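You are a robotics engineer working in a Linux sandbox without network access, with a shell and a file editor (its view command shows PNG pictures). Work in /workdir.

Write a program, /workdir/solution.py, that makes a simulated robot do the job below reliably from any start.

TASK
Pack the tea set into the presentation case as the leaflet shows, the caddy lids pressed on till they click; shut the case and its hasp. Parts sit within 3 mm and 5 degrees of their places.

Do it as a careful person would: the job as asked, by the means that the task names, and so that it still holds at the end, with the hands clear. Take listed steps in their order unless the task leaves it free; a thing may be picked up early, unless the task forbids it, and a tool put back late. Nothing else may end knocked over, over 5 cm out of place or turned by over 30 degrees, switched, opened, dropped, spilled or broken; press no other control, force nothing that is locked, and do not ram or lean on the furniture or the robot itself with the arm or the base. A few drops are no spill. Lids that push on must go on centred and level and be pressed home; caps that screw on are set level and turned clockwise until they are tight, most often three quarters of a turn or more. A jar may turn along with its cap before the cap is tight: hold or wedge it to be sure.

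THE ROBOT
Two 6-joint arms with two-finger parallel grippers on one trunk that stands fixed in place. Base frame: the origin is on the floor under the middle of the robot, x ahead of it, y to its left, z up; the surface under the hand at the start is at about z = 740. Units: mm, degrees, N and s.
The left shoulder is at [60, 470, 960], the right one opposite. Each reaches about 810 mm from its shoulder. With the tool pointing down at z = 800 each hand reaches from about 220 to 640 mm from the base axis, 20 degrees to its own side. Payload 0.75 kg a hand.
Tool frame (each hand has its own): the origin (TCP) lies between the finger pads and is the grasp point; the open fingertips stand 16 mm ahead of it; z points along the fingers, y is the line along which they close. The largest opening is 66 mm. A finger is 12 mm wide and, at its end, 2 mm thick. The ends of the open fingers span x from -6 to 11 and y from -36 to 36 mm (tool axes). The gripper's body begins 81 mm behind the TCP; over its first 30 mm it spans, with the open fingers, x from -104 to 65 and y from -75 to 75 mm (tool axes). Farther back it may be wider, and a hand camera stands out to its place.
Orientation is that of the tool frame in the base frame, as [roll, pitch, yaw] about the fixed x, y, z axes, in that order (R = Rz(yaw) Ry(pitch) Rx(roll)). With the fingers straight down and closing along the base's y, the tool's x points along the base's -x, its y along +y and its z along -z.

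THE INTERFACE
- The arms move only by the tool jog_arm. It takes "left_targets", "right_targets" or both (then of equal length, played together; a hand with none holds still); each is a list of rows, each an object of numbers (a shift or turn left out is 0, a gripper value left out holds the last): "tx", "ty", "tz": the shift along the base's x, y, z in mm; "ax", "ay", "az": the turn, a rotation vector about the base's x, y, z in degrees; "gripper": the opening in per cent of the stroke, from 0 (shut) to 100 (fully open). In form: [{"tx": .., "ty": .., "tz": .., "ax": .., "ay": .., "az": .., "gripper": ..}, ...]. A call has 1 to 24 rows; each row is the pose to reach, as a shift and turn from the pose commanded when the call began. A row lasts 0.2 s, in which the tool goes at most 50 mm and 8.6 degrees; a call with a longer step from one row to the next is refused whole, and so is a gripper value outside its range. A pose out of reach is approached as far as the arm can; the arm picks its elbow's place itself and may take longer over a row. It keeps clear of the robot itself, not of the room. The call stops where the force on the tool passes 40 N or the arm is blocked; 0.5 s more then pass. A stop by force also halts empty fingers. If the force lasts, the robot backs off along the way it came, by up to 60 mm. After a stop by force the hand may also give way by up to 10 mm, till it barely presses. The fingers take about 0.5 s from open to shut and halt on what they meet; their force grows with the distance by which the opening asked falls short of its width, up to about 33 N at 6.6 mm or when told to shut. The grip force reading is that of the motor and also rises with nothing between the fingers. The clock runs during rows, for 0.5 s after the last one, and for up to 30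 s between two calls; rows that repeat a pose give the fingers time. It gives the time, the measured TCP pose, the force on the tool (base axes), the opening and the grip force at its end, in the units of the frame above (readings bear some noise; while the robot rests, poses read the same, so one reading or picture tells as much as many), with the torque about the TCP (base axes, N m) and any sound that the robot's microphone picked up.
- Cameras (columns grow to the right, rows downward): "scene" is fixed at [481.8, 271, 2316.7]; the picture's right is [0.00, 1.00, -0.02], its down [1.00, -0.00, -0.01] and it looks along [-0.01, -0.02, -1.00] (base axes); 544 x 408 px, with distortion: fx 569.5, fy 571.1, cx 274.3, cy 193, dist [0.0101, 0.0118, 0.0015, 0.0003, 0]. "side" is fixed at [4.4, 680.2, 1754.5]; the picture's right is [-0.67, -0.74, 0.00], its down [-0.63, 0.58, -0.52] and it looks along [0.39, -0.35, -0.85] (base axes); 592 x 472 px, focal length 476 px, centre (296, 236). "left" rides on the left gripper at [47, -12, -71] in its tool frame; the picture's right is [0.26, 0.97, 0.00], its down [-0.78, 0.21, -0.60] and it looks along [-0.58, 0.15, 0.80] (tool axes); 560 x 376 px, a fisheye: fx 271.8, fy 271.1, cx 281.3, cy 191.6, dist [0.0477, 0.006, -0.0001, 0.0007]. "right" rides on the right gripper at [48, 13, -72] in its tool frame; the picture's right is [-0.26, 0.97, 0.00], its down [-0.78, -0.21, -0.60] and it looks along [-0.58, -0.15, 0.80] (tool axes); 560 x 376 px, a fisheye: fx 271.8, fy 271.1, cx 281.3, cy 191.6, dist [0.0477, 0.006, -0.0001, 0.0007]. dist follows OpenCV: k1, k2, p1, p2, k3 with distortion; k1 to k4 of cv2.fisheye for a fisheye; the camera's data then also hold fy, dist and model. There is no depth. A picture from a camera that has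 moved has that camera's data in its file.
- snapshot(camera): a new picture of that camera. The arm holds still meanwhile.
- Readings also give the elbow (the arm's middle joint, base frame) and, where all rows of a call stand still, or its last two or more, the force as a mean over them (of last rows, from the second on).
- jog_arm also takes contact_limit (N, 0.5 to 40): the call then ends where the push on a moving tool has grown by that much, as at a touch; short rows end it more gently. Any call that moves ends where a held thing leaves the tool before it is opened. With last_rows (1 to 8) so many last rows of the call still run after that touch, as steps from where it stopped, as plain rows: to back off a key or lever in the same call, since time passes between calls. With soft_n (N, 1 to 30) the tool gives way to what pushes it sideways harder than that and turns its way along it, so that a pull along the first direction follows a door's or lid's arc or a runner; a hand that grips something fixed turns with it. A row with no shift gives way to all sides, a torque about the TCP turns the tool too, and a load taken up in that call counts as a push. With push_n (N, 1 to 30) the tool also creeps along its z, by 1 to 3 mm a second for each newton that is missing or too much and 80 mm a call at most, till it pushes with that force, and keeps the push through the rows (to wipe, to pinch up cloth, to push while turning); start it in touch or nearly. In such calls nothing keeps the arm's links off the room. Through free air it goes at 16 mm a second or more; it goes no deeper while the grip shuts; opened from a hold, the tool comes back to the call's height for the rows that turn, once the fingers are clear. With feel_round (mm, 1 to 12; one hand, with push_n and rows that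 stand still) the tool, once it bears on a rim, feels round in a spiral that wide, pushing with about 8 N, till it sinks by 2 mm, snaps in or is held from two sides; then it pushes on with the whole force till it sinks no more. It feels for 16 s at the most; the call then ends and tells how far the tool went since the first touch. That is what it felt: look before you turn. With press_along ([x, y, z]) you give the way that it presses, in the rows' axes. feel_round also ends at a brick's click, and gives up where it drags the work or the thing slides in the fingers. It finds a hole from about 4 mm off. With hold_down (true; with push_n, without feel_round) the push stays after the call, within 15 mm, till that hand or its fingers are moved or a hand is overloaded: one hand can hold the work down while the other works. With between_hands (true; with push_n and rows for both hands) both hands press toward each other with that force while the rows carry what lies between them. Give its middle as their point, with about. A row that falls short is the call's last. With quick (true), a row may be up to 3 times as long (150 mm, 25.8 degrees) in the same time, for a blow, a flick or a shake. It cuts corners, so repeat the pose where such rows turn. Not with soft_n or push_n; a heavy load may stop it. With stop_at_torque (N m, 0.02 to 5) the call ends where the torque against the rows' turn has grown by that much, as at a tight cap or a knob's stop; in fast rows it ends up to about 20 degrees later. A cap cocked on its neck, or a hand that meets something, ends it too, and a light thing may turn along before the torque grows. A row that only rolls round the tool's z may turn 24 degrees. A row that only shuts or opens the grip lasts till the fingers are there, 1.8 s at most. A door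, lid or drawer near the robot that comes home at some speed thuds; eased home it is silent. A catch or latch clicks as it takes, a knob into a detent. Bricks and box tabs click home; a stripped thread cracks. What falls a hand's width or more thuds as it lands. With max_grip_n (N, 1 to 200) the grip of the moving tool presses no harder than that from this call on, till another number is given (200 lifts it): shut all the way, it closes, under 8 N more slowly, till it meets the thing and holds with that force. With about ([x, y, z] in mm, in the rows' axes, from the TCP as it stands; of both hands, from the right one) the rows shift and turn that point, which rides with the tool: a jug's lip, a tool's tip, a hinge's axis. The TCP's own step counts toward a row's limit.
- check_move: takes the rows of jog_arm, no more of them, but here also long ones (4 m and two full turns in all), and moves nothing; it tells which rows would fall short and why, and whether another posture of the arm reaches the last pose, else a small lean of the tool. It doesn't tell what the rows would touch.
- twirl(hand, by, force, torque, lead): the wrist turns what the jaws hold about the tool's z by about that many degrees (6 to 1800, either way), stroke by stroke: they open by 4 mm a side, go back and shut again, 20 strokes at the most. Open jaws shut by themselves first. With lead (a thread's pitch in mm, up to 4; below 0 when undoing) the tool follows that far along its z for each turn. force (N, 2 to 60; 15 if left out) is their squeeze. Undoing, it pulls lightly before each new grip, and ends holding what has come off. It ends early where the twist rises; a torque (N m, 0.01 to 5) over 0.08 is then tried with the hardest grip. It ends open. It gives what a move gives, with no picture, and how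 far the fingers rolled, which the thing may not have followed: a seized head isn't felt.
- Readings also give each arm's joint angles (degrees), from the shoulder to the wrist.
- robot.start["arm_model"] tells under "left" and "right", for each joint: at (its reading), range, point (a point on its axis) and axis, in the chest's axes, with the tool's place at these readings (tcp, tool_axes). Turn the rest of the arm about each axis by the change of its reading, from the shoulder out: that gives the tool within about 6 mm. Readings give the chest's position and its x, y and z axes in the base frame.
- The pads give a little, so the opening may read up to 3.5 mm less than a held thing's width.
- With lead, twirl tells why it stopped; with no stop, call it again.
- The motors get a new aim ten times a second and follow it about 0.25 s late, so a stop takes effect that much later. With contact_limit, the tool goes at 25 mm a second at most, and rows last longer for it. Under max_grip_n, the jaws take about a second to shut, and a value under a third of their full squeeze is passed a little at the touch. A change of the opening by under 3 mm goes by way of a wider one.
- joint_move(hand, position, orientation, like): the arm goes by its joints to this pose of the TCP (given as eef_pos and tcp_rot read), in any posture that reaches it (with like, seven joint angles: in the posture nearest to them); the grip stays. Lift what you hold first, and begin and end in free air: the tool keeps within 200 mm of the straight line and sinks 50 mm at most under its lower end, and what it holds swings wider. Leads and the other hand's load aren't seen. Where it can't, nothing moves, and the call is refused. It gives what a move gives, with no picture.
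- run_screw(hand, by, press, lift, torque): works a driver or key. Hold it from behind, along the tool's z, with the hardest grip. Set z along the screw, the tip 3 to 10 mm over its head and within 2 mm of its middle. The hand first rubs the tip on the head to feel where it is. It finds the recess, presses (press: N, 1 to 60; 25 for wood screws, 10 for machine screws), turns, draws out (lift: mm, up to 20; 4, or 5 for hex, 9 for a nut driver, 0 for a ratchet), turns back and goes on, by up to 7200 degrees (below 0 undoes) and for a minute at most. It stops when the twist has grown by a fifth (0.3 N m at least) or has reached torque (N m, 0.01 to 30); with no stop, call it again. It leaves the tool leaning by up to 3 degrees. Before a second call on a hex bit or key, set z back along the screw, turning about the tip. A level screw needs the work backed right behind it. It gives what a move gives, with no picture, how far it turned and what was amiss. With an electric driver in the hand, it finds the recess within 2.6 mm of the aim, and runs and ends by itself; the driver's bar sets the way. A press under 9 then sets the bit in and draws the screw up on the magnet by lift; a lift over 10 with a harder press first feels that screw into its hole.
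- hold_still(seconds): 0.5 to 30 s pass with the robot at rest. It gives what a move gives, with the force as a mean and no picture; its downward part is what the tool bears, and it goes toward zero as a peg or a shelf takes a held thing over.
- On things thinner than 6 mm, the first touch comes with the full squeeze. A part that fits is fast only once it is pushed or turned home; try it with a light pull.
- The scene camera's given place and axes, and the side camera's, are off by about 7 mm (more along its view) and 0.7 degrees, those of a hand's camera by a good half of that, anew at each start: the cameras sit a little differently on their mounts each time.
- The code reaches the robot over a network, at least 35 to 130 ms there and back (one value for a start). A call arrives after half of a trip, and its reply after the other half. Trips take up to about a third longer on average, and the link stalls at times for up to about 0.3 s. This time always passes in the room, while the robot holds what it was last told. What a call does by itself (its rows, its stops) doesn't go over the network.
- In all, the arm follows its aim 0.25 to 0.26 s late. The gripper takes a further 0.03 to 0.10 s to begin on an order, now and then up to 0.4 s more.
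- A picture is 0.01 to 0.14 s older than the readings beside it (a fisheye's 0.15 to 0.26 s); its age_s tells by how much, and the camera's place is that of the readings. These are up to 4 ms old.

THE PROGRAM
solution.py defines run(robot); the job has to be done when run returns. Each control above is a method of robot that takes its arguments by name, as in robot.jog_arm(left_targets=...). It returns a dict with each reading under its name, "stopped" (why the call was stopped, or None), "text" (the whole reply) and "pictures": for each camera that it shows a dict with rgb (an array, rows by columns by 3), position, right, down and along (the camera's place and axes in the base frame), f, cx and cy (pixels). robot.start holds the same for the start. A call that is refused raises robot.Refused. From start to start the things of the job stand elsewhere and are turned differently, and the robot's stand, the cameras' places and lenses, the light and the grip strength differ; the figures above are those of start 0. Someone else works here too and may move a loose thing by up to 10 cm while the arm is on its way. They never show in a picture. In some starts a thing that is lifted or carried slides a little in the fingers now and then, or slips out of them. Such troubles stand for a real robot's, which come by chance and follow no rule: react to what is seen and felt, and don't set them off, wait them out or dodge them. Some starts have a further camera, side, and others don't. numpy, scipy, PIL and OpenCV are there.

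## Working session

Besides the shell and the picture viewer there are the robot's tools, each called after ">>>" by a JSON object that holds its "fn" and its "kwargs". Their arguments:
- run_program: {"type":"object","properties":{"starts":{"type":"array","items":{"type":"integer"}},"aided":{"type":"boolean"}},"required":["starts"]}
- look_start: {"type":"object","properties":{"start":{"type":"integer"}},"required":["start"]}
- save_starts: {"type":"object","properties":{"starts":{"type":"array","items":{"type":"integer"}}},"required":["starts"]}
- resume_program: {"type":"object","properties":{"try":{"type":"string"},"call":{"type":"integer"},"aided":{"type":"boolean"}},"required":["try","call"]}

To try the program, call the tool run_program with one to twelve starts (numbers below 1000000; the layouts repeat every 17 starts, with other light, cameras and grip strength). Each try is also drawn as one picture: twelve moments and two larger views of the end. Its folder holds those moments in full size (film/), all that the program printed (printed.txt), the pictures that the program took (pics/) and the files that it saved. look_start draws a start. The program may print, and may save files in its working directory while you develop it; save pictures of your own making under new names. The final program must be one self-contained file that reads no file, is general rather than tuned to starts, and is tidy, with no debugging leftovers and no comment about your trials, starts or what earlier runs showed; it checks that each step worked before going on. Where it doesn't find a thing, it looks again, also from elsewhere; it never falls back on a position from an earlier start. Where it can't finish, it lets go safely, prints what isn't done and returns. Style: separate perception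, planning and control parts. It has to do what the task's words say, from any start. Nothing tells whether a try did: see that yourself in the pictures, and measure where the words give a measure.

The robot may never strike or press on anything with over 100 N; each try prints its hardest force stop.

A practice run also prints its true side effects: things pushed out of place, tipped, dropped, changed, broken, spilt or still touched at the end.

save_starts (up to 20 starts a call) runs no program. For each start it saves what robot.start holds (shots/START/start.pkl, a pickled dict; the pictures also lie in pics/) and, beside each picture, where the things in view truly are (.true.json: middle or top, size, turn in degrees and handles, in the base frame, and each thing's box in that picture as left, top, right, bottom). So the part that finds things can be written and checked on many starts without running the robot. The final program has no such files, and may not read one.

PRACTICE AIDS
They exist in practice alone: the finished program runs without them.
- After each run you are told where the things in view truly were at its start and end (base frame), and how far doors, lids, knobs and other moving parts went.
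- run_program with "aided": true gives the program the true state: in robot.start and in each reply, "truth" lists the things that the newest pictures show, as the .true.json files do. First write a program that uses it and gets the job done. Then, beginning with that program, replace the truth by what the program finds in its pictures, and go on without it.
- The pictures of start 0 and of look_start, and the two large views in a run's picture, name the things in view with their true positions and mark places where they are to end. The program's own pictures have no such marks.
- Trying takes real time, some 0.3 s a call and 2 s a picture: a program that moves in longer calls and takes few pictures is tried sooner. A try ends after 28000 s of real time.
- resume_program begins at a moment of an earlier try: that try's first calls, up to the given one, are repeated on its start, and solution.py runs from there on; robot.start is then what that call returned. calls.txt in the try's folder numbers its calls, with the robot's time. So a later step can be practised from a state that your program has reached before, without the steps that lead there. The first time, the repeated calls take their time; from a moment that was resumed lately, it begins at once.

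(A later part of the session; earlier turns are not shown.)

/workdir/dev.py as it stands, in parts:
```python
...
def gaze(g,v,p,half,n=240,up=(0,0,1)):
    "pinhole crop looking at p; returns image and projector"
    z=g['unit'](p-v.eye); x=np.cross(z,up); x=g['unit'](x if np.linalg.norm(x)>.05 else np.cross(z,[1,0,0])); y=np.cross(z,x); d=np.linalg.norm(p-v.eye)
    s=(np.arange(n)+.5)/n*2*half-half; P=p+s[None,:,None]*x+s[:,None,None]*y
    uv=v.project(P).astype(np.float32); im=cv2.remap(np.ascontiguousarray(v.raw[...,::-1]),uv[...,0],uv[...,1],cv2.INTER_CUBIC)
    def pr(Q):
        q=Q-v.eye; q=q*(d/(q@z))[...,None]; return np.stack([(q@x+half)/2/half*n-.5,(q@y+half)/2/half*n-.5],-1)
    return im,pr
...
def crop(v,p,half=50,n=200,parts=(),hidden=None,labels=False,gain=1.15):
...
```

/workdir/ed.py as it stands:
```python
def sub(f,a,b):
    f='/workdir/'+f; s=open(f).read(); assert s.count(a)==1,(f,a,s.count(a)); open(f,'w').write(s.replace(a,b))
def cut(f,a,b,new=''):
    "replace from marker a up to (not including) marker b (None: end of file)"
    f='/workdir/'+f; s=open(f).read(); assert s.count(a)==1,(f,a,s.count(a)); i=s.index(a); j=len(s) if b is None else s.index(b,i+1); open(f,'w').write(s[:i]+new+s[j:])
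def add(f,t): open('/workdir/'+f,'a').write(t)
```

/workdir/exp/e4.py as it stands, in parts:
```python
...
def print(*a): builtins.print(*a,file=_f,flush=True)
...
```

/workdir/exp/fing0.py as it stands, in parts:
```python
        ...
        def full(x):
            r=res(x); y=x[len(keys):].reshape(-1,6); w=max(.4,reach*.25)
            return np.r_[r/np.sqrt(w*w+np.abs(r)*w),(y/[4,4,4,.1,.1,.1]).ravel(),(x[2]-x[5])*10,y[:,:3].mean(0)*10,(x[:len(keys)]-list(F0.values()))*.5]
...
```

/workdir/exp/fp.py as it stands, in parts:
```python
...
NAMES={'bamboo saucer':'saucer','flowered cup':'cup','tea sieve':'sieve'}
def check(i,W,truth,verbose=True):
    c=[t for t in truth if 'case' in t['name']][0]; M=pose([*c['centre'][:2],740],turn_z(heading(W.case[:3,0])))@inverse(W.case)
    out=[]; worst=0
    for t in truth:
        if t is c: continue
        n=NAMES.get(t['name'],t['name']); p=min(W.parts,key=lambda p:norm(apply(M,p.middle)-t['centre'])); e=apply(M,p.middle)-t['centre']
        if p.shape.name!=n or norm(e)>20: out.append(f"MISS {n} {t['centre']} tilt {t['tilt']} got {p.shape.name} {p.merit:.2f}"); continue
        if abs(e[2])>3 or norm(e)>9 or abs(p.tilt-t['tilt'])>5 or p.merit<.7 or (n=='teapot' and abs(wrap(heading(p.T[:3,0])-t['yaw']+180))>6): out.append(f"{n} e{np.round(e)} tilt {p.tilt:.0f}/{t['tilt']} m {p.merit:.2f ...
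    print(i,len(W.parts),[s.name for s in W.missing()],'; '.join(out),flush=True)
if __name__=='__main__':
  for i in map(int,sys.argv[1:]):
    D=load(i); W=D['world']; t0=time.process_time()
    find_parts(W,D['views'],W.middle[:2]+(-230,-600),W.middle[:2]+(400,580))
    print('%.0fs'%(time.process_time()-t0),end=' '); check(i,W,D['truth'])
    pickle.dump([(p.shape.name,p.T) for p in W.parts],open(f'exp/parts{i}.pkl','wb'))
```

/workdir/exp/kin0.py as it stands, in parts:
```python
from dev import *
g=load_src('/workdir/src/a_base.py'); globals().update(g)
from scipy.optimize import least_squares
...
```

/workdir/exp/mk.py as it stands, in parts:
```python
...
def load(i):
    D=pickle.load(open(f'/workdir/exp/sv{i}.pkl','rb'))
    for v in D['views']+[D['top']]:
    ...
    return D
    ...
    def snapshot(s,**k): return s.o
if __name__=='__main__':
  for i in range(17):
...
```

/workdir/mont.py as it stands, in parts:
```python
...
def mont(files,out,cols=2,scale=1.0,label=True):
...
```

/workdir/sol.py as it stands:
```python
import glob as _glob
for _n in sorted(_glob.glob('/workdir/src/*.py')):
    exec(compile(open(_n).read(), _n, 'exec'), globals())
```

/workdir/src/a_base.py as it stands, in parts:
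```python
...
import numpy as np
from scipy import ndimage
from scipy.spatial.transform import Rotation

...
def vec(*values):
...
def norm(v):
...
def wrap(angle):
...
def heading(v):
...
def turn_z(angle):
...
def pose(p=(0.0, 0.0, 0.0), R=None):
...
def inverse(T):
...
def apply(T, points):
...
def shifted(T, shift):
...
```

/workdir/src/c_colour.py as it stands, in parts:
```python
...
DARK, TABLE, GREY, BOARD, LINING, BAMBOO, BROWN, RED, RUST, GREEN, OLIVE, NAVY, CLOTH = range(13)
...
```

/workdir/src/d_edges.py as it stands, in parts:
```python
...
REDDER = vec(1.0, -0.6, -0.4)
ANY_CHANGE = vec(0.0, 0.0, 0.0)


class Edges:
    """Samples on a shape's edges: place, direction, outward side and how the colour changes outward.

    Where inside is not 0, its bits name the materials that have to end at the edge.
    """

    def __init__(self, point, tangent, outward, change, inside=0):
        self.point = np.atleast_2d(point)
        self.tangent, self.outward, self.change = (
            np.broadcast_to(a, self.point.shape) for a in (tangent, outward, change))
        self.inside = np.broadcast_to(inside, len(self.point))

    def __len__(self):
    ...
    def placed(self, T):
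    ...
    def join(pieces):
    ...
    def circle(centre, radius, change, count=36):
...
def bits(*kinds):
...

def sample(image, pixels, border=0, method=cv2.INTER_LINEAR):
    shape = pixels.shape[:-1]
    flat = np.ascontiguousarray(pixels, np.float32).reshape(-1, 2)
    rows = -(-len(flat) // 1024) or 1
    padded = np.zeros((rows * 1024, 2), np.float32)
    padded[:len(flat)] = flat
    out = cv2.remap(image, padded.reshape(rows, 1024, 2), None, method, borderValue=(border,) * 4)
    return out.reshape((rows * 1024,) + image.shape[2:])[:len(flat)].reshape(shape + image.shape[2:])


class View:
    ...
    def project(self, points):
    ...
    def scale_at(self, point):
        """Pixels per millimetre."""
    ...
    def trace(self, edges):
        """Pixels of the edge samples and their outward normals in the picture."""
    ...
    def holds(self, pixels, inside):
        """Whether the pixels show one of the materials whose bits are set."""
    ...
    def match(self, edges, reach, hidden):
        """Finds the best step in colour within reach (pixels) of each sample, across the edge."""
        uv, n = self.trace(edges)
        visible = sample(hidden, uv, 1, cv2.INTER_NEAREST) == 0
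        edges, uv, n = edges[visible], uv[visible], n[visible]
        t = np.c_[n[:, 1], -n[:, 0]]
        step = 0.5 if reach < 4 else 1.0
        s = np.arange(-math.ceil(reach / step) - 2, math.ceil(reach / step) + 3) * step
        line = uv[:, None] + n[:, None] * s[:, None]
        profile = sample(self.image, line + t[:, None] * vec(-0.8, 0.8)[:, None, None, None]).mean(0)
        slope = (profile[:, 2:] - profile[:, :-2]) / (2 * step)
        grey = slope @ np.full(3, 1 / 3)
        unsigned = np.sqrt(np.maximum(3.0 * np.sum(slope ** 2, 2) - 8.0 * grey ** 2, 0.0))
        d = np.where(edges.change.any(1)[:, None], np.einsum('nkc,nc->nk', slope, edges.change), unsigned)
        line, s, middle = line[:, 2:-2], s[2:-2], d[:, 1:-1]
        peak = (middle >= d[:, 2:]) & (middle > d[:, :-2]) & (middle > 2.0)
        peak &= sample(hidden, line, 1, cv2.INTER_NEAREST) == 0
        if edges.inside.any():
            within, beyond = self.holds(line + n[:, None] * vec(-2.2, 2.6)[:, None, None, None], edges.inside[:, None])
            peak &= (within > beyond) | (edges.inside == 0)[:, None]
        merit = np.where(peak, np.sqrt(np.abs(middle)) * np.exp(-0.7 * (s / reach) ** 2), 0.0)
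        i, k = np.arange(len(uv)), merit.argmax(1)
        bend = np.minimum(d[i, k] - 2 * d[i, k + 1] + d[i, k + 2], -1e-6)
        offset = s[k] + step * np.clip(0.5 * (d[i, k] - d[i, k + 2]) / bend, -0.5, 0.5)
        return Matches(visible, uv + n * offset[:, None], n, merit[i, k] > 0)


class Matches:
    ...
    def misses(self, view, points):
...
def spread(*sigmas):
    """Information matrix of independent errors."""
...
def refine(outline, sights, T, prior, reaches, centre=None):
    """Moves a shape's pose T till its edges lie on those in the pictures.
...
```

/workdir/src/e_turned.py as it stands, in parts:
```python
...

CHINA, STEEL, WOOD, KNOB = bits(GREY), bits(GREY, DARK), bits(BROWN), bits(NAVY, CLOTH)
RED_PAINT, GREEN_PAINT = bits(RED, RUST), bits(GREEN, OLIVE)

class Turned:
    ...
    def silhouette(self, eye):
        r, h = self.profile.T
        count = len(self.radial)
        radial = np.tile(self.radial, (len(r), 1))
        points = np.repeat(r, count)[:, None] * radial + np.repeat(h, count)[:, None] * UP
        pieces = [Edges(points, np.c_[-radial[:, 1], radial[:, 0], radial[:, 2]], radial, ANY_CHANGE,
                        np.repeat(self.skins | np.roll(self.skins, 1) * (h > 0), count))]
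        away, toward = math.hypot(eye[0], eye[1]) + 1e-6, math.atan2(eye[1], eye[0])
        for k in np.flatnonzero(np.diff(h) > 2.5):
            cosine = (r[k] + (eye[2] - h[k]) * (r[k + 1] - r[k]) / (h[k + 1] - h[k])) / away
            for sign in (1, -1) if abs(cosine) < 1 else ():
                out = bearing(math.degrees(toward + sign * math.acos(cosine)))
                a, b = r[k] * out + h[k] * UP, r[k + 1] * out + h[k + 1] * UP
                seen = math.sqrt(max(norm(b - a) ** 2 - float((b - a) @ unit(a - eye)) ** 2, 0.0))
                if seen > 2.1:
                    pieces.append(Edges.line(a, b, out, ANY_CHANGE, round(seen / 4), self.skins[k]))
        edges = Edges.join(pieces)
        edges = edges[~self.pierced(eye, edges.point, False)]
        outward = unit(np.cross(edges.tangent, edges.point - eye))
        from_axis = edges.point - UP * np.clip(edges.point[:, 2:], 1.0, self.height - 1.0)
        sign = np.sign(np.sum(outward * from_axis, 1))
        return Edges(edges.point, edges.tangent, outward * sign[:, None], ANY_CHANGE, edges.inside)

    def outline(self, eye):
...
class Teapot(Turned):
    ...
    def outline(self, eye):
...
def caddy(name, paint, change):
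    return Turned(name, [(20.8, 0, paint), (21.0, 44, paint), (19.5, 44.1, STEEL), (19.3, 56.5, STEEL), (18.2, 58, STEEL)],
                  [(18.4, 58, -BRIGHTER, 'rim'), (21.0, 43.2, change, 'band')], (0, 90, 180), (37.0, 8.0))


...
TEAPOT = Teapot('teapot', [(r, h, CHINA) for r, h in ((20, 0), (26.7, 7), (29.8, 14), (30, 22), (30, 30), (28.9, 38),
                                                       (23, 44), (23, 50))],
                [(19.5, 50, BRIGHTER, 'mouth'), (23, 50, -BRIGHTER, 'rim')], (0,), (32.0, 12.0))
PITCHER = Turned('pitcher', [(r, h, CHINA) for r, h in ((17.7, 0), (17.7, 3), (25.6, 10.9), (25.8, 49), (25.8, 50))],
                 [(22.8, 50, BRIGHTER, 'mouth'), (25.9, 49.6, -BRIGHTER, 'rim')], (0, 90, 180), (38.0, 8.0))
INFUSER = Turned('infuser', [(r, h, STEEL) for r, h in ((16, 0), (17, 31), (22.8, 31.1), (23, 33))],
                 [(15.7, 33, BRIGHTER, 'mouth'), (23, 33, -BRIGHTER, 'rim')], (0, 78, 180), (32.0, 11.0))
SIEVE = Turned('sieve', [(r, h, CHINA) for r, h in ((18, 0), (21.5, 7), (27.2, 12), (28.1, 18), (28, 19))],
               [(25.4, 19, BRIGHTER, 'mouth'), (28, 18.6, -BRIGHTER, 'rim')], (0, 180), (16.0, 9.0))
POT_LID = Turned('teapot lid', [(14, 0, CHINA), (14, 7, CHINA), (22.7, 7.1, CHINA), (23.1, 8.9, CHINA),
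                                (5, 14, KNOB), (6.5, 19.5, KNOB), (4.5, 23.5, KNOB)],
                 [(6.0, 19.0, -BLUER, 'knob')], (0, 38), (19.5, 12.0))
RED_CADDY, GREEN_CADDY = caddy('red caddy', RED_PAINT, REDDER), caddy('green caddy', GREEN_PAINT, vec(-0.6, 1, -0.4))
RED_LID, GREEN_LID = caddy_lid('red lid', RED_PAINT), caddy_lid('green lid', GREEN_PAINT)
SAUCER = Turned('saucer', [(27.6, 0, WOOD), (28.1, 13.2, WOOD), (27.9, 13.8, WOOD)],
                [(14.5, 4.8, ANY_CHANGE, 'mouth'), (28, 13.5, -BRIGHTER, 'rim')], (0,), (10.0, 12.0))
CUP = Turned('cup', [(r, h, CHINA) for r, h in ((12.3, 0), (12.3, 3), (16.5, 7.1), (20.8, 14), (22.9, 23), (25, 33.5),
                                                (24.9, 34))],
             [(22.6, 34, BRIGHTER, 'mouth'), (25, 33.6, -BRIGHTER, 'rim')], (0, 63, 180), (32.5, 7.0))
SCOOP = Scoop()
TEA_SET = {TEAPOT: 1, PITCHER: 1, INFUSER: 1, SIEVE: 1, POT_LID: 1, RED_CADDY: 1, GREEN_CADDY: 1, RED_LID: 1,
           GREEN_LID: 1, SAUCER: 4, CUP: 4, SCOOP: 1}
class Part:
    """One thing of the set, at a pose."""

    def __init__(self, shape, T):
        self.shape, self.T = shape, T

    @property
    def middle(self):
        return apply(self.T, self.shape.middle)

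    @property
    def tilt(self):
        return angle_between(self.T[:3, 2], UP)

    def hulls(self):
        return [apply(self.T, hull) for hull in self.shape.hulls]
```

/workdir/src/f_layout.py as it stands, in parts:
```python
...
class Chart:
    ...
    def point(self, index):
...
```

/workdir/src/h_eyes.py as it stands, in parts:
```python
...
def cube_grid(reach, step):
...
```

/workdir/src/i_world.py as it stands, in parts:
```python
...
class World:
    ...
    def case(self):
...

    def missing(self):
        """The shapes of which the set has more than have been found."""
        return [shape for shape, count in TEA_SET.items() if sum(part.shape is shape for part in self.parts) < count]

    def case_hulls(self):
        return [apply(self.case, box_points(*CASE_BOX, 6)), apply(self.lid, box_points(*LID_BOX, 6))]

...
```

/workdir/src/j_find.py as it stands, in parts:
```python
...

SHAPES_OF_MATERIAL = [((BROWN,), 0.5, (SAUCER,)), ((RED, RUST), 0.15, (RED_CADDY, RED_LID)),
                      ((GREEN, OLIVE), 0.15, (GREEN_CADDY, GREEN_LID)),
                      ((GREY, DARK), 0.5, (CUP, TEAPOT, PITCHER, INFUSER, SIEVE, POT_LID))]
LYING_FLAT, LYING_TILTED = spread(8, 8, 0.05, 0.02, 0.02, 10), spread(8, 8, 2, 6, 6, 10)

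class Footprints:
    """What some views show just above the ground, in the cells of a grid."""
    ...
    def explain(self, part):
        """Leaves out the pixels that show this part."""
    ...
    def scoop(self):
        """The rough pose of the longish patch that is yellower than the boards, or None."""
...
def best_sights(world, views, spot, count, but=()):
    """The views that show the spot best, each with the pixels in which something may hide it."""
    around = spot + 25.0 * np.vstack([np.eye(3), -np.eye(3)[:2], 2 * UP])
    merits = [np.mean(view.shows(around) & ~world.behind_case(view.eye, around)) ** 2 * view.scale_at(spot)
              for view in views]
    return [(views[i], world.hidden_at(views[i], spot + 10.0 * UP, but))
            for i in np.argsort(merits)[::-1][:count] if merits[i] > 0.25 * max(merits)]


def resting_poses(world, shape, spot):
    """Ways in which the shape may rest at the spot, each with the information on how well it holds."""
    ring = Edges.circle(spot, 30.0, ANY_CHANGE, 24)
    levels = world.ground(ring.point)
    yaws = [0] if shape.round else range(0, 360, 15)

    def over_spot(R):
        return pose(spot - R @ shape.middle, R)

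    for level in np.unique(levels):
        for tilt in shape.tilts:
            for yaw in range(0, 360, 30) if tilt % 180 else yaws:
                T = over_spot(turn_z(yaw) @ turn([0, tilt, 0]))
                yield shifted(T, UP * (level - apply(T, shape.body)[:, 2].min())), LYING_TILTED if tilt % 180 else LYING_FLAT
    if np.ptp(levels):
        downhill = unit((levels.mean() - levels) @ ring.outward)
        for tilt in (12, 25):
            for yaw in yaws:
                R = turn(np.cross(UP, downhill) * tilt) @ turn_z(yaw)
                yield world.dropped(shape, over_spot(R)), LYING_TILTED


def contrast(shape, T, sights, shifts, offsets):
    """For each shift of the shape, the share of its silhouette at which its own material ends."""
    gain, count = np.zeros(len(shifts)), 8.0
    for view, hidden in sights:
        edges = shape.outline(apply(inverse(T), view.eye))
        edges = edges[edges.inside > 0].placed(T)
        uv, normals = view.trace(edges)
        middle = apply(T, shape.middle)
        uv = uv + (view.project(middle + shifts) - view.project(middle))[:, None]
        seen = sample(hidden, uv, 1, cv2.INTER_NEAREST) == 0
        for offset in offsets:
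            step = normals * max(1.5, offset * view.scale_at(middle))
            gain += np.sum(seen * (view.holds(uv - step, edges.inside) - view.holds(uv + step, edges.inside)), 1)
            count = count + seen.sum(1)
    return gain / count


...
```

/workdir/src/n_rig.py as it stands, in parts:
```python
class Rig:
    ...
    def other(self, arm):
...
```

View /workdir/v/a.png

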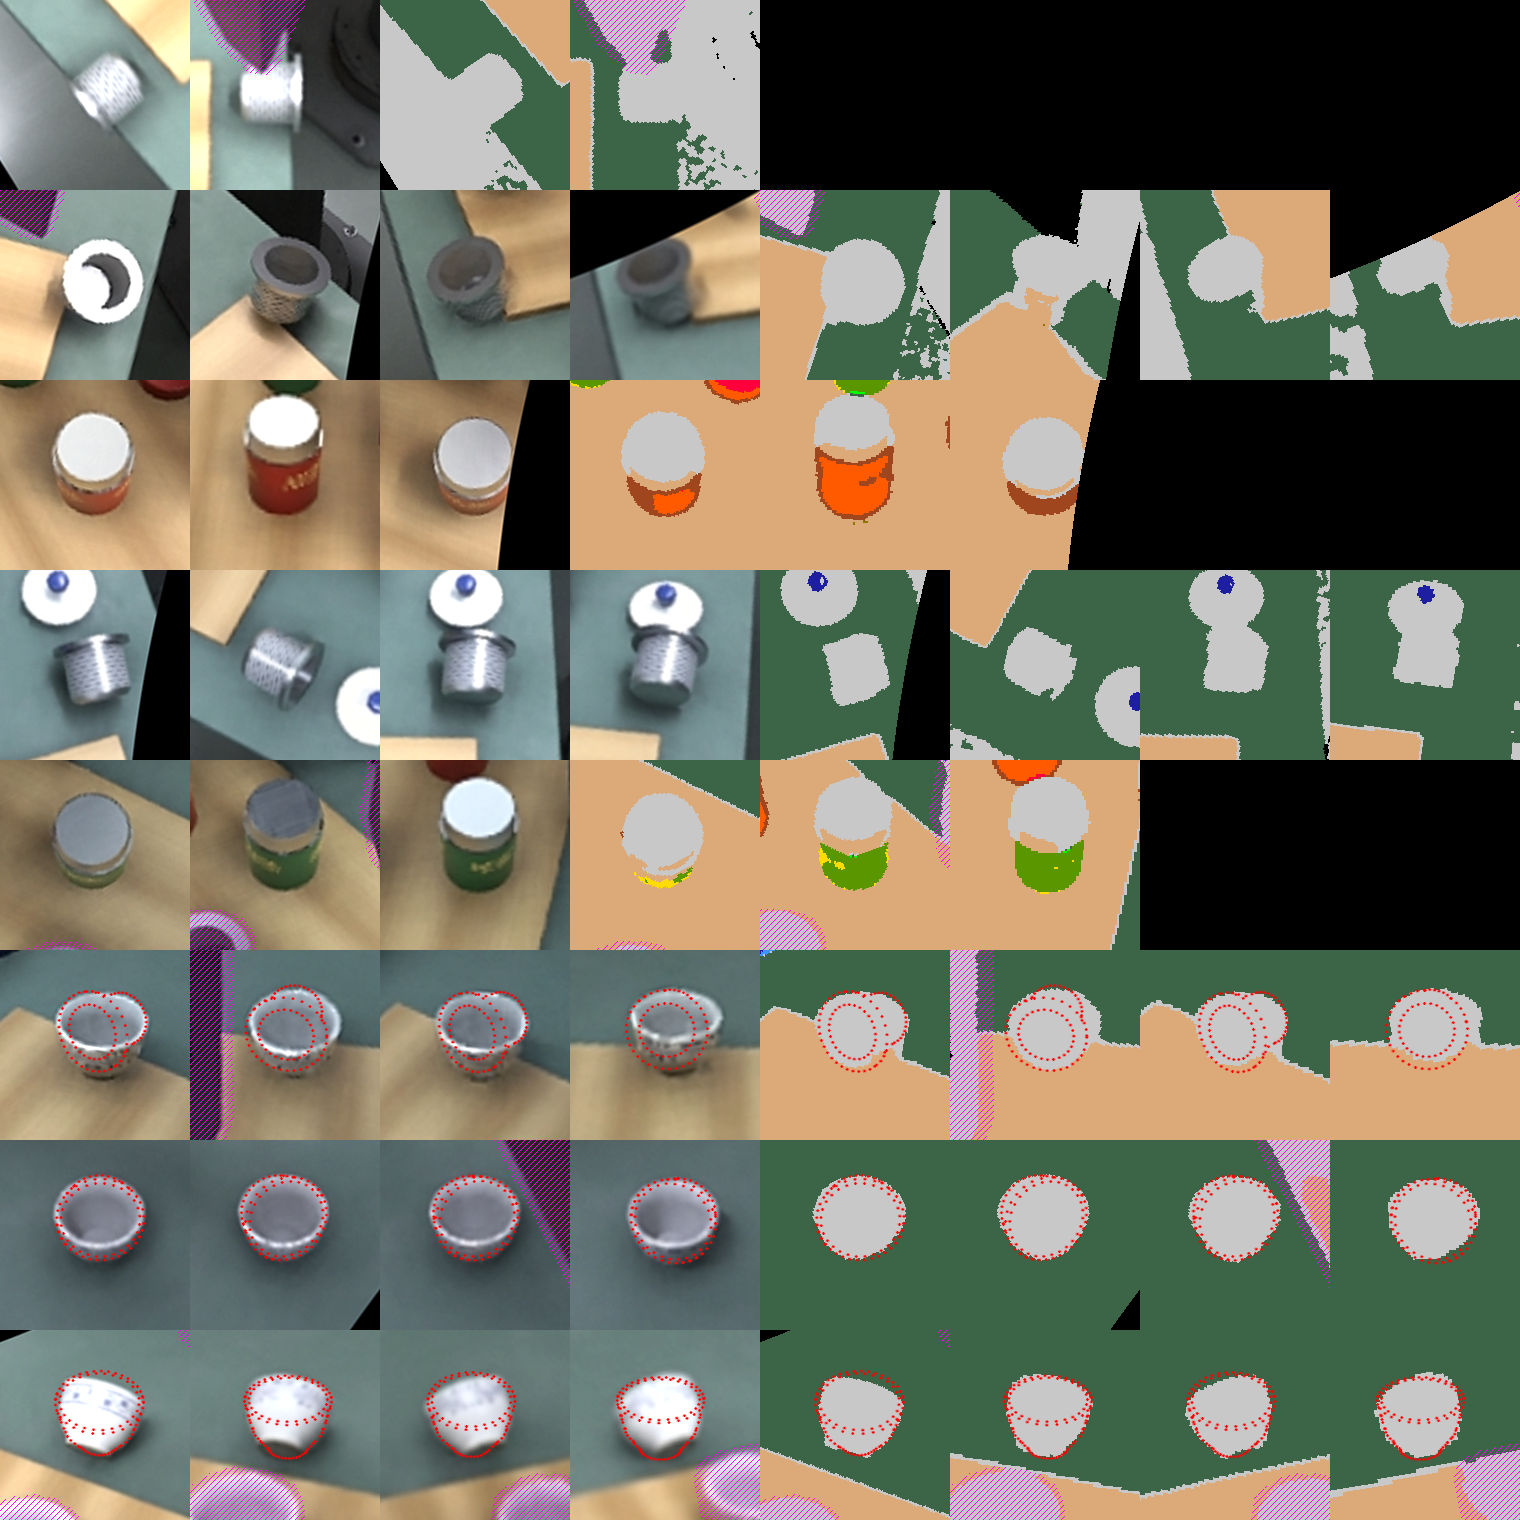

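```bash
cd /workdir && ./py - <<'E'
from ed import *
sub('src/d_edges.py','''    Where inside is not 0, its bits name the materials that have to end at the edge.
''','''    Where inside is not 0, its bits name the materials that have to end at the edge; a MIRROR may show any colour.
''')
sub('src/d_edges.py','ANY_CHANGE = vec(0.0, 0.0, 0.0)\n','ANY_CHANGE = vec(0.0, 0.0, 0.0)\nMIRROR = 1 << 15\n')
sub('src/d_edges.py','''        grey = slope @ np.full(3, 1 / 3)
        unsigned = np.sqrt(np.maximum(3.0 * np.sum(slope ** 2, 2) - 8.0 * grey ** 2, 0.0))
        d = np.where(edges.change.any(1)[:, None], np.einsum('nkc,nc->nk', slope, edges.change), unsigned)
''','''        d = strength(slope, edges.change[:, None])
''')
sub('src/d_edges.py','''            peak &= (within > beyond) | (edges.inside == 0)[:, None]
''','''            peak &= ((within | (edges.inside >= MIRROR)[:, None]) > beyond) | (edges.inside == 0)[:, None]
''')
sub('src/d_edges.py','def sample(','''def strength(step, change):
    """How much of the expected change a step in colour has; where any change will do, tint counts most."""
    unsigned = np.sqrt(np.maximum(3.0 * np.sum(step ** 2, -1) - 8.0 * step.mean(-1) ** 2, 0.0))
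    return np.where(change.any(-1), np.sum(step * change, -1), unsigned)


def sample(''')
sub('src/e_turned.py','bits(GREY, DARK), bits(BROWN)','bits(GREY, DARK) | MIRROR, bits(BROWN)')
sub('src/e_turned.py',"RED_PAINT, GREEN_PAINT = bits(RED, RUST), ","RED_PAINT, GREEN_PAINT = bits(RED, RUST, BROWN), ")
sub('src/e_turned.py',"(0, 78, 180)","(0, 80, 180)")
cut('src/j_find.py','SHAPES_OF_MATERIAL =','LYING_FLAT,','''SHAPES_OF_MATERIAL = [((BROWN,), 0.5, (SAUCER,)), ((RED, RUST), 0.04, (RED_CADDY, RED_LID)),
                      ((GREEN, OLIVE), 0.04, (GREEN_CADDY, GREEN_LID)),
                      ((GREY, DARK), 0.5, (CUP, TEAPOT, PITCHER, INFUSER, SIEVE, POT_LID, RED_CADDY, GREEN_CADDY))]
SLIDING = spread(2, 2, 0.02, 0.01, 0.01, 0.01)
''')
cut('src/j_find.py','def contrast',None,'''def contrast(shape, T, sights, shifts):
    """For each shift of the shape, roughly the share of its edges that the pictures have."""
    gain, count = np.zeros(len(shifts)), 8.0
    middle = apply(T, shape.middle)
    for view, hidden in sights:
        edges = shape.outline(apply(inverse(T), view.eye))[::2].placed(T)
        uv, normals = view.trace(edges)
        uv = uv + (view.project(middle + shifts) - view.project(middle))[:, None]
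        seen = sample(hidden, uv, 1, cv2.INTER_NEAREST) == 0
        step = normals * max(1.5, 1.8 * view.scale_at(middle))
        inner, outer = np.log(sample(view.image, np.stack([uv - step, uv + step])) + 10)
        sharp = np.clip(strength(outer - inner, edges.change) / 0.3, -0.5, 1.0)
        within = np.maximum(view.holds(uv - step, edges.inside), sharp * (edges.inside >= MIRROR))
        gain += np.sum(seen * np.where(edges.inside > 0, within - view.holds(uv + step, edges.inside), sharp), 1)
        count = count + seen.sum(1)
    return gain / count


def merit_of(shape, T, sights):
    """The share of the shape's edges that the pictures have, where each view may be a little off."""
    fits = [refine(shape.outline, [sight], T, SLIDING, (3, 2)) for sight in sights]
    return sum(fit.agreeing for fit in fits) / (sum(fit.visible for fit in fits) + 10.0)


def identify(world, sights, spot, shapes):
    """For each shape that may lie at the spot, the part that best explains the views, with its merit (up to 1)."""
    shifts = cube_grid(16.0, 2.0)
    shifts = shifts[(shifts[:, 2] == 0) & (np.linalg.norm(shifts, axis=1) < 17.0)]
    guesses = {shape: [] for shape in shapes}
    for shape in shapes:
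        for T, prior in resting_poses(world, shape, spot):
            merits = contrast(shape, T, sights[:3], shifts)
            guesses[shape].append((merits.max() + 0.05 * (prior is LYING_FLAT), shifted(T, shifts[merits.argmax()]), prior))
    least = max([0.2] + [guess[0] - 0.22 for shape in shapes for guess in guesses[shape]])
    parts = {}
    for shape in shapes:
        for rough, T, prior in sorted(guesses[shape], key=lambda guess: -guess[0])[:4]:
            if rough > least:
                T = refine(shape.outline, sights, T, prior, (4, 3, 2)).T
                merit = merit_of(shape, T, sights) + 0.04 * (prior is LYING_FLAT)
                if shape not in parts or merit > parts[shape].merit:
                    parts[shape] = Part(shape, T, merit)
    return parts


def find_parts(world, views, low, high):
    """The parts that the set still lacks, as far as the views show them between two corners; and doubtful spots."""
    footprints = Footprints(world, views, low, high)
    missing, spots = world.missing(), []
    for spot, shapes in footprints.spots():
        parts = identify(world, best_sights(world, views, spot, 4), spot, [shape for shape in shapes if shape in missing])
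        spots.append((spot, parts))
        best = max(parts.values(), key=lambda part: part.merit, default=None)
        if best and best.merit > 0.45:
            footprints.explain(best)
    merits = np.array([[parts[shape].merit if shape in parts else 0.0 for shape in missing] for _, parts in spots])
    found, doubtful = [], dict(enumerate(spot for spot, _ in spots))
    for i, k in zip(*linear_sum_assignment(merits.reshape(len(spots), len(missing)), maximize=True)):
        if merits[i, k] > 0.45:
            part = spots[i][1][missing[k]]
            found.append(part)
            if part.merit > max([0.72] + [other.merit + 0.04 for other in spots[i][1].values() if other is not part]):
                del doubtful[i]
    T = footprints.scoop() if SCOOP in missing else None
    if T is not None:
        found.append(Part(SCOOP, T))
    return found, list(doubtful.values())
''')
sub('src/a_base.py','from scipy import ndimage\n','from scipy.optimize import linear_sum_assignment\n')
sub('src/e_turned.py','''    """One thing of the set, at a pose."""

    def __init__(self, shape, T):
        self.shape, self.T = shape, T
''','''    """One thing of the set, at a pose; merit tells how well the pictures bore that out."""

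    def __init__(self, shape, T, merit=0.0):
        self.shape, self.T, self.merit = shape, T, merit
''')
cut('src/i_world.py','    def missing','    def case_hulls','''    def missing(self):
        """The shape of each part of the set that has not been found."""
        return [shape for shape, count in TEA_SET.items()
                for _ in range(count - sum(part.shape is shape for part in self.parts))]

''')
cut('exp/fp.py','def check',"if __name__",'''def align(W,truth):
    A=np.array([t['centre'] for t in truth if 'case' not in t['name']]); B=np.array([min((p.middle for p in W.parts),key=lambda m:norm(m-a)) for a in A]); k=np.linalg.norm(A-B,axis=1)<20; A,B=A[k],B[k]
    a,b=A-A.mean(0),B-B.mean(0); R=turn_z(math.degrees(math.atan2(np.sum(b[:,0]*a[:,1]-b[:,1]*a[:,0]),np.sum(a[:,:2]*b[:,:2])))); return pose((A.mean(0)-R@B.mean(0))*(1,1,0),R)
def check(i,W,truth,verbose=True):
    M=align(W,truth); out=[]
    for t in truth:
        if 'case' in t['name']: continue
        n=NAMES.get(t['name'],t['name']); p=min(W.parts,key=lambda p:norm(apply(M,p.middle)-t['centre'])); e=apply(M,p.middle)-t['centre']
        if p.shape.name!=n or norm(e)>20: out.append(f"MISS {n} {t['centre']} tilt {t['tilt']} got {p.shape.name} {p.merit:.2f}"); continue
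        if abs(e[2])>3 or norm(e)>4 or abs(p.tilt-t['tilt'])>5 or p.merit<.72 or (n=='teapot' and abs(wrap(heading(p.T[:3,0])-t['yaw']))>6): out.append(f"{n} e{np.round(e)} tilt {p.tilt:.0f}/{t['tilt']} m {p.merit:.2f}"+(f" yaw {heading(p.T[:3,0]):.0f}/{t['yaw']}" if n=='teapot' else ''))
    print(i,len(W.parts),[s.name for s in W.missing()],'; '.join(out),flush=True)
''')
sub('exp/fp.py',"    find_parts(W","    W.parts,doubt=find_parts(W")
sub('exp/fp.py',"(time.process_time()-t0),end","(time.process_time()-t0),len(doubt),'doubt',end")
E
cat > fpall <<'E'
./py exp/fp.py 0 1 2 3 4 5 6 7 8 > v/o1.txt 2>&1 & ./py exp/fp.py 9 10 11 12 13 14 15 16 > v/o2.txt 2>&1; wait; cat v/o1.txt v/o2.txt
E
bash fpall
```

```text
29s 7 doubt 0 17 ['cup'] teapot e[-0.  0.  0.] tilt 0/0 m 0.68 yaw -90/-90.0; MISS infuser [256.0, 389.0, 757.0] tilt 91 got teapot 0.68; green caddy e[1. 0. 0.] tilt 0/0 m 0.68; cup e[-0. -1.  0.] tilt 0/0 m 0.70; MISS cup [684.0, -176.0, 757.0] tilt 0 got infuser 0.53
36s 7 doubt 1 17 ['cup'] red caddy e[1. 1. 0.] tilt 0/0 m 0.64; green caddy e[-1.  1. -0.] tilt 0/0 m 0.59; MISS cup [711.0, -183.0, 757.0] tilt 0 got cup 0.75
37s 15 doubt 2 18 [] teapot e[-0.  2.  0.] tilt 0/0 m 0.69 yaw -178/-178.0; infuser e[-0.  0.  0.] tilt 0/0 m 0.72; red caddy e[1. 0. 0.] tilt 0/0 m 0.63; green caddy e[ 1. -2. -8.] tilt 0/0 m 0.59; cup e[-0.  1. -0.] tilt 0/0 m 0.66; cup e[14.  6.  1.] tilt 63/0 m 0.46
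32s 11 doubt 3 18 [] teapot e[-2. -0. -0.] tilt 0/0 m 0.60 yaw -147/-147.0; green caddy e[-1.  2. -0.] tilt 0/0 m 0.51; cup e[-1. -0. -0.] tilt 0/0 m 0.65; cup e[10.  3.  3.] tilt 59/0 m 0.52; cup e[-2. -1. -0.] tilt 63/64 m 0.58; cup e[-2. -2.  1.] tilt 62/64 m 0.67
27s 8 doubt 4 18 [] teapot e[-1.  2. -0.] tilt 0/0 m 0.72 yaw 177/176.0; green caddy e[ 0.  1. -0.] tilt 0/0 m 0.62; cup e[-0. -0.  0.] tilt 63/64 m 0.65; cup e[ 0. -2.  2.] tilt 62/62 m 0.67
38s 15 doubt 5 17 ['cup'] MISS infuser [278.0, 329.0, 760.0] tilt 19 got teapot 0.75; red caddy e[-1.  1. -0.] tilt 0/0 m 0.72; green caddy e[ 6.  0. -8.] tilt 0/0 m 0.55; cup e[1. 2. 3.] tilt 56/64 m 0.49; cup e[-1. -1.  0.] tilt 0/0 m 0.65; MISS cup [640.0, -97.0, 757.0] tilt 0 got infuser 0.48
21s 1 doubt 6 18 [] red caddy e[ 0.  1. -0.] tilt 0/0 m 0.70
27s 12 doubt 7 18 [] infuser e[-0.  1. -0.] tilt 79/80 m 0.61; green caddy e[0. 1. 0.] tilt 0/0 m 0.70; saucer e[ 1.  2. -0.] tilt 0/0 m 0.70; cup e[-0. -2. -0.] tilt 60/62 m 0.60; cup e[-1. -1. -0.] tilt 0/0 m 0.66
28s 6 doubt 8 17 ['cup'] teapot e[-1.  1. -0.] tilt 16/16 m 0.54 yaw -102/-99.0; sieve e[1. 0. 1.] tilt 0/0 m 0.67; green caddy e[1. 1. 0.] tilt 0/0 m 0.70; cup e[ 0. -1.  0.] tilt 0/0 m 0.71; cup e[ 0. -1.  0.] tilt 0/0 m 0.65; MISS cup [725.0, -252.0, 757.0] tilt 0 got cup 0.65
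66s 17 doubt 9 18 [] cup e[ 0. -2.  1.] tilt 61/62 m 0.68
30s 10 doubt 10 18 [] teapot e[-1.  1. -0.] tilt 0/0 m 0.71 yaw -162/-162.0; red caddy e[0. 7. 3.] tilt 0/16 m 0.56; green caddy e[-0.  1. -0.] tilt 0/0 m 0.56; cup e[ 1. -1.  1.] tilt 62/64 m 0.69
18s 2 doubt 11 18 [] green caddy e[0. 2. 0.] tilt 0/0 m 0.61; cup e[-1. -0.  0.] tilt 0/0 m 0.71
28s 2 doubt 12 18 [] cup e[ 0. -1.  0.] tilt 0/0 m 0.70; cup e[ 0. -1.  0.] tilt 0/0 m 0.67
52s 16 doubt 13 18 [] teapot e[-2.  0.  0.] tilt 0/0 m 0.61 yaw -153/-153.0; red caddy e[-0.  1. -0.] tilt 0/0 m 0.68; green caddy e[1. 3. 0.] tilt 0/0 m 0.62; cup e[-0. -0.  0.] tilt 0/0 m 0.66
16s 3 doubt 14 18 [] red caddy e[1. 2. 0.] tilt 0/0 m 0.69; green caddy e[ 0.  2. -0.] tilt 0/0 m 0.66; cup e[ 0. -1.  2.] tilt 63/64 m 0.67
34s 8 doubt 15 16 ['green caddy', 'cup'] teapot e[0. 2. 0.] tilt 0/0 m 0.72 yaw 33/34.0; MISS green caddy [495.0, 466.0, 777.0] tilt 0 got red caddy 0.78; MISS cup [660.0, -52.0, 765.0] tilt 0 got saucer 0.90
22s 3 doubt 16 18 [] teapot e[-0.  4. -1.] tilt 12/20 m 0.46 yaw 90/99.0; green caddy e[ 1. -1. -0.] tilt 0/0 m 0.71; cup e[7. 6. 3.] tilt 61/0 m 0.48
```

```bash
cd /workdir && cat > exp/dbg.py <<'E'
from mk import *
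from mont import mont
S={s.name:s for s in TEA_SET}
def show(shape,T,v,h,half=40,n=200,slide=True):
    if slide: T=refine(shape.outline,[(v,h)],T,SLIDING,(4,3,2)).T
    p=apply(T,shape.middle); e=shape.outline(apply(inverse(T),v.eye)).placed(T); m=v.match(e,2,h); P=e.point[m.visible]; miss=m.misses(v,P)
    im=crop(v,p,half,n,(),h); _,pr=gaze(vars(sys.modules['sol']),v,p,half,n)
    for u,f,d in zip(pr(P),m.found,miss): cv2.circle(im,(int(u[0]*4),int(u[1]*4)),4,(0,0,255) if not f else (0,255,0) if abs(d)<.7 else (255,100,0) if d>0 else (0,220,255),-1,cv2.LINE_AA,2)
    cv2.putText(im,'%.2f s%.2f'%(np.sum(m.found*np.exp(-.5*(miss/.9)**2))/max(len(P),1),v.scale_at(p)),(2,12),0,.4,(255,255,255)); return im
if __name__=='__main__':
  ims=[]
  for a in sys.argv[1:]:
    i,n,x,y,z=a.split(','); D=load(int(i)); W=D['world']; sh=[s for s in TEA_SET if s.name.startswith(n)][0]
    c=[t for t in D['truth'] if 'case' in t['name']][0]; t=min(D['truth'],key=lambda t:norm(np.array(t['centre'][:2])-(float(x),float(y))))
    T=pose(vec(float(x),float(y),float(z))+(W.case[:3,3]-c['centre'])*(1,1,0),turn_z(t['yaw'])); s=best_sights(W,D['views'],T[:3,3],4)
    T=refine(sh.outline,s,T,LYING_FLAT,(6,4,3,2)).T
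    row=[show(sh,T,v,h,60 if n=='teapot' else 40) for v,h in s]; ims+=row+[row[0]*0]*(4-len(row))
  mont(ims,'v/a.png',8,1)
E
./py exp/dbg.py 0,cup,684,-176,740 1,cup,711,-183,740 8,cup,725,-252,740 15,cup,660,-52,748 15,green,495,466,748 1,green,390,310,748 1,red,581,461,748 13,teapot,311,467,748 3,teapot,356,286,748 2,infuser,483,262,748
```

```text
(no output)
```

View /workdir/v/a.png

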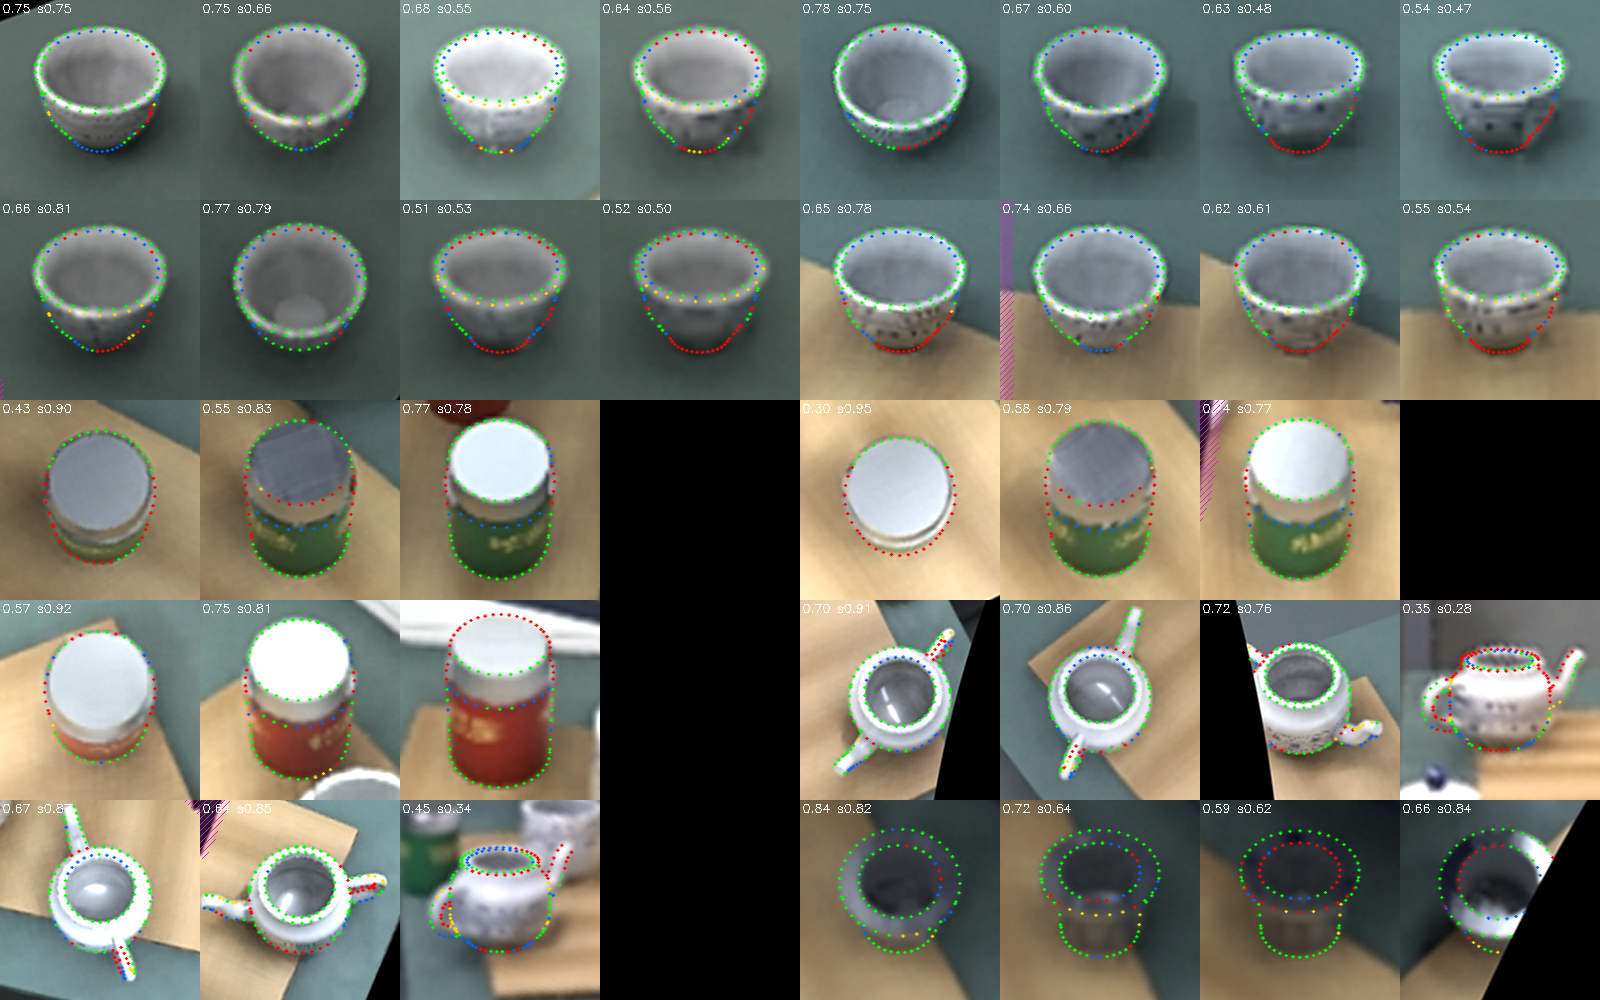

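```bash
cd /workdir && ./py - <<'E'
from ed import *
sub('src/j_find.py','if merits[i] > 0.25 * max(merits)]','if merits[i] > 0.55 * max(merits)]')
sub('src/j_find.py','''def resting_poses(world, shape, spot):
    """Ways in which the shape may rest at the spot, each with the information on how well it holds."""
    ring =''','''def resting_poses(world, shape, spot):
    """Ways in which the shape may rest with its middle over the spot, each with the information that it holds."""
    ring =''')
sub('src/j_find.py','''    for shape in shapes:
        for T, prior in resting_poses(world, shape, spot):''','''    slant = np.mean([(view.eye - spot) / (view.eye - spot)[2] for view, _ in sights], 0)
    for shape in shapes:
        for T, prior in resting_poses(world, shape, spot + slant * (0.6 * shape.height - 7.0)):''')
sub('src/j_find.py','''    shifts = cube_grid(16.0, 2.0)
    shifts = shifts[(shifts[:, 2] == 0) & (np.linalg.norm(shifts, axis=1) < 17.0)]''','''    shifts = cube_grid(15.0, 2.5)
    shifts = shifts[(shifts[:, 2] == 0) & (np.linalg.norm(shifts, axis=1) < 15.5)]''')
sub('src/e_turned.py','''                        np.repeat(self.skins | np.roll(self.skins, 1) * (h > 0), count))]''','''                        np.repeat(self.skins | np.roll(self.skins, 1) * (h > 0), count))
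                  [(np.repeat(r, count) > 16.8) | (np.arange(len(points)) % 2 == 0)]]''')
sub('src/e_turned.py','(21.0, 43.2, change','(21.0, 42.4, change')
sub('exp/fp.py',"len(doubt),'doubt',end","[(int(d[0]-W.middle[0]),int(d[1]-W.middle[1])) for d in doubt if min(norm(p.middle-d) for p in W.parts)>45],end")
sub('exp/fp.py',"p.merit<.72","p.merit<.6")
E
bash fpall
```

```text
22s [(-200, 246), (340, -585), (175, 234)] 0 17 ['infuser'] MISS infuser [256.0, 389.0, 757.0] tilt 91 got teapot 0.68; red caddy e[ 5.  5. -8.] tilt 0/0 m 0.62
21s [(373, -573), (-203, -579), (-203, -540), (238, 231)] 1 18 [] green caddy e[-1.  1. -0.] tilt 0/0 m 0.60
27s [(127, 237), (379, 156), (268, 192), (319, 171), (238, 201), (301, 198), (346, 162), (211, 210), (292, 174), (388, 183)] 2 17 ['red caddy'] MISS red caddy [584.0, 303.0, 777.0] tilt 0 got infuser 0.72; green caddy e[ 1. -2. -8.] tilt 0/0 m 0.59
30s [(-86, 441), (268, 165), (373, 552), (391, 87), (358, -588), (-206, -582)] 3 17 ['red caddy'] MISS red caddy [586.0, 393.0, 777.0] tilt 0 got red lid 0.58; green caddy e[-1.  2. -0.] tilt 0/0 m 0.49; cup e[-0. -0.  0.] tilt 64/64 m 0.56
29s [(238, 201), (379, 156), (235, 231), (349, 162)] 4 18 [] cup e[-0. -0.  0.] tilt 62/64 m 0.59
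34s [(382, 72), (355, 87), (286, 567), (331, 567), (361, 567), (-101, 567), (1, 567), (238, 567)] 5 18 [] MISS infuser [278.0, 329.0, 760.0] tilt 19 got teapot 0.75; green caddy e[0. 1. 0.] tilt 0/0 m 0.58
19s [(112, 342)] 6 17 ['green caddy'] MISS green caddy [617.0, 454.0, 777.0] tilt 0 got pitcher 0.88
27s [(289, 171), (376, 162), (379, 111), (67, 249), (340, 126), (244, 177), (208, 195), (316, 144)] 7 17 ['green caddy'] MISS green caddy [537.0, 277.0, 777.0] tilt 0 got red caddy 0.72; cup e[ 0. -2. -1.] tilt 62/62 m 0.54
29s [(-71, 405)] 8 17 ['red caddy'] teapot e[-1.  1. -0.] tilt 16/16 m 0.51 yaw 78/-99.0; MISS red caddy [397.0, 419.0, 777.0] tilt 0 got green lid 0.86
44s [(376, 120), (259, 483), (259, 513), (268, 402), (271, 363), (274, 324), (262, 450), (277, 291), (289, 165), (346, 129), (277, 255), (280, 225), (268, 426), (367, -588), (340, -588), (391, -588)] 9 18 [] teapot e[-1.  1.  0.] tilt 0/0 m 0.76 yaw 35/-144.0
22s [(292, 141), (382, 93), (316, 126), (385, 141), (376, 117), (250, 153)] 10 18 [] red caddy e[-0.  7.  3.] tilt 0/16 m 0.50; green caddy e[ 1.  1. -0.] tilt 0/0 m 0.54
16s [] 11 18 [] green caddy e[0. 1. 0.] tilt 0/0 m 0.59
23s [(-101, 474)] 12 17 ['green caddy'] MISS green caddy [399.0, 453.0, 769.0] tilt 0 got teapot 0.80
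38s [(82, 510), (322, 249), (349, 135), (313, 288), (307, 315), (337, 180), (295, 366), (274, 453), (331, 210), (289, 393), (301, 342), (283, 420), (268, 477), (343, 156)] 13 17 ['green caddy'] MISS green caddy [560.0, 575.0, 769.0] tilt 0 got green lid 0.97
18s [(94, 501), (115, 558)] 14 17 ['red caddy'] MISS red caddy [549.0, 483.0, 769.0] tilt 0 got pitcher 0.86
31s [(340, 171), (313, 174), (199, 567), (172, 567), (223, 567)] 15 18 [] cup e[ 7.  0. -8.] tilt 0/0 m 0.63
26s [(25, 264), (160, 162)] 16 16 ['red caddy', 'green caddy'] MISS red caddy [481.0, 123.0, 777.0] tilt 0 got green lid 0.76; MISS green caddy [621.0, 17.0, 769.0] tilt 0 got green lid 0.76
```

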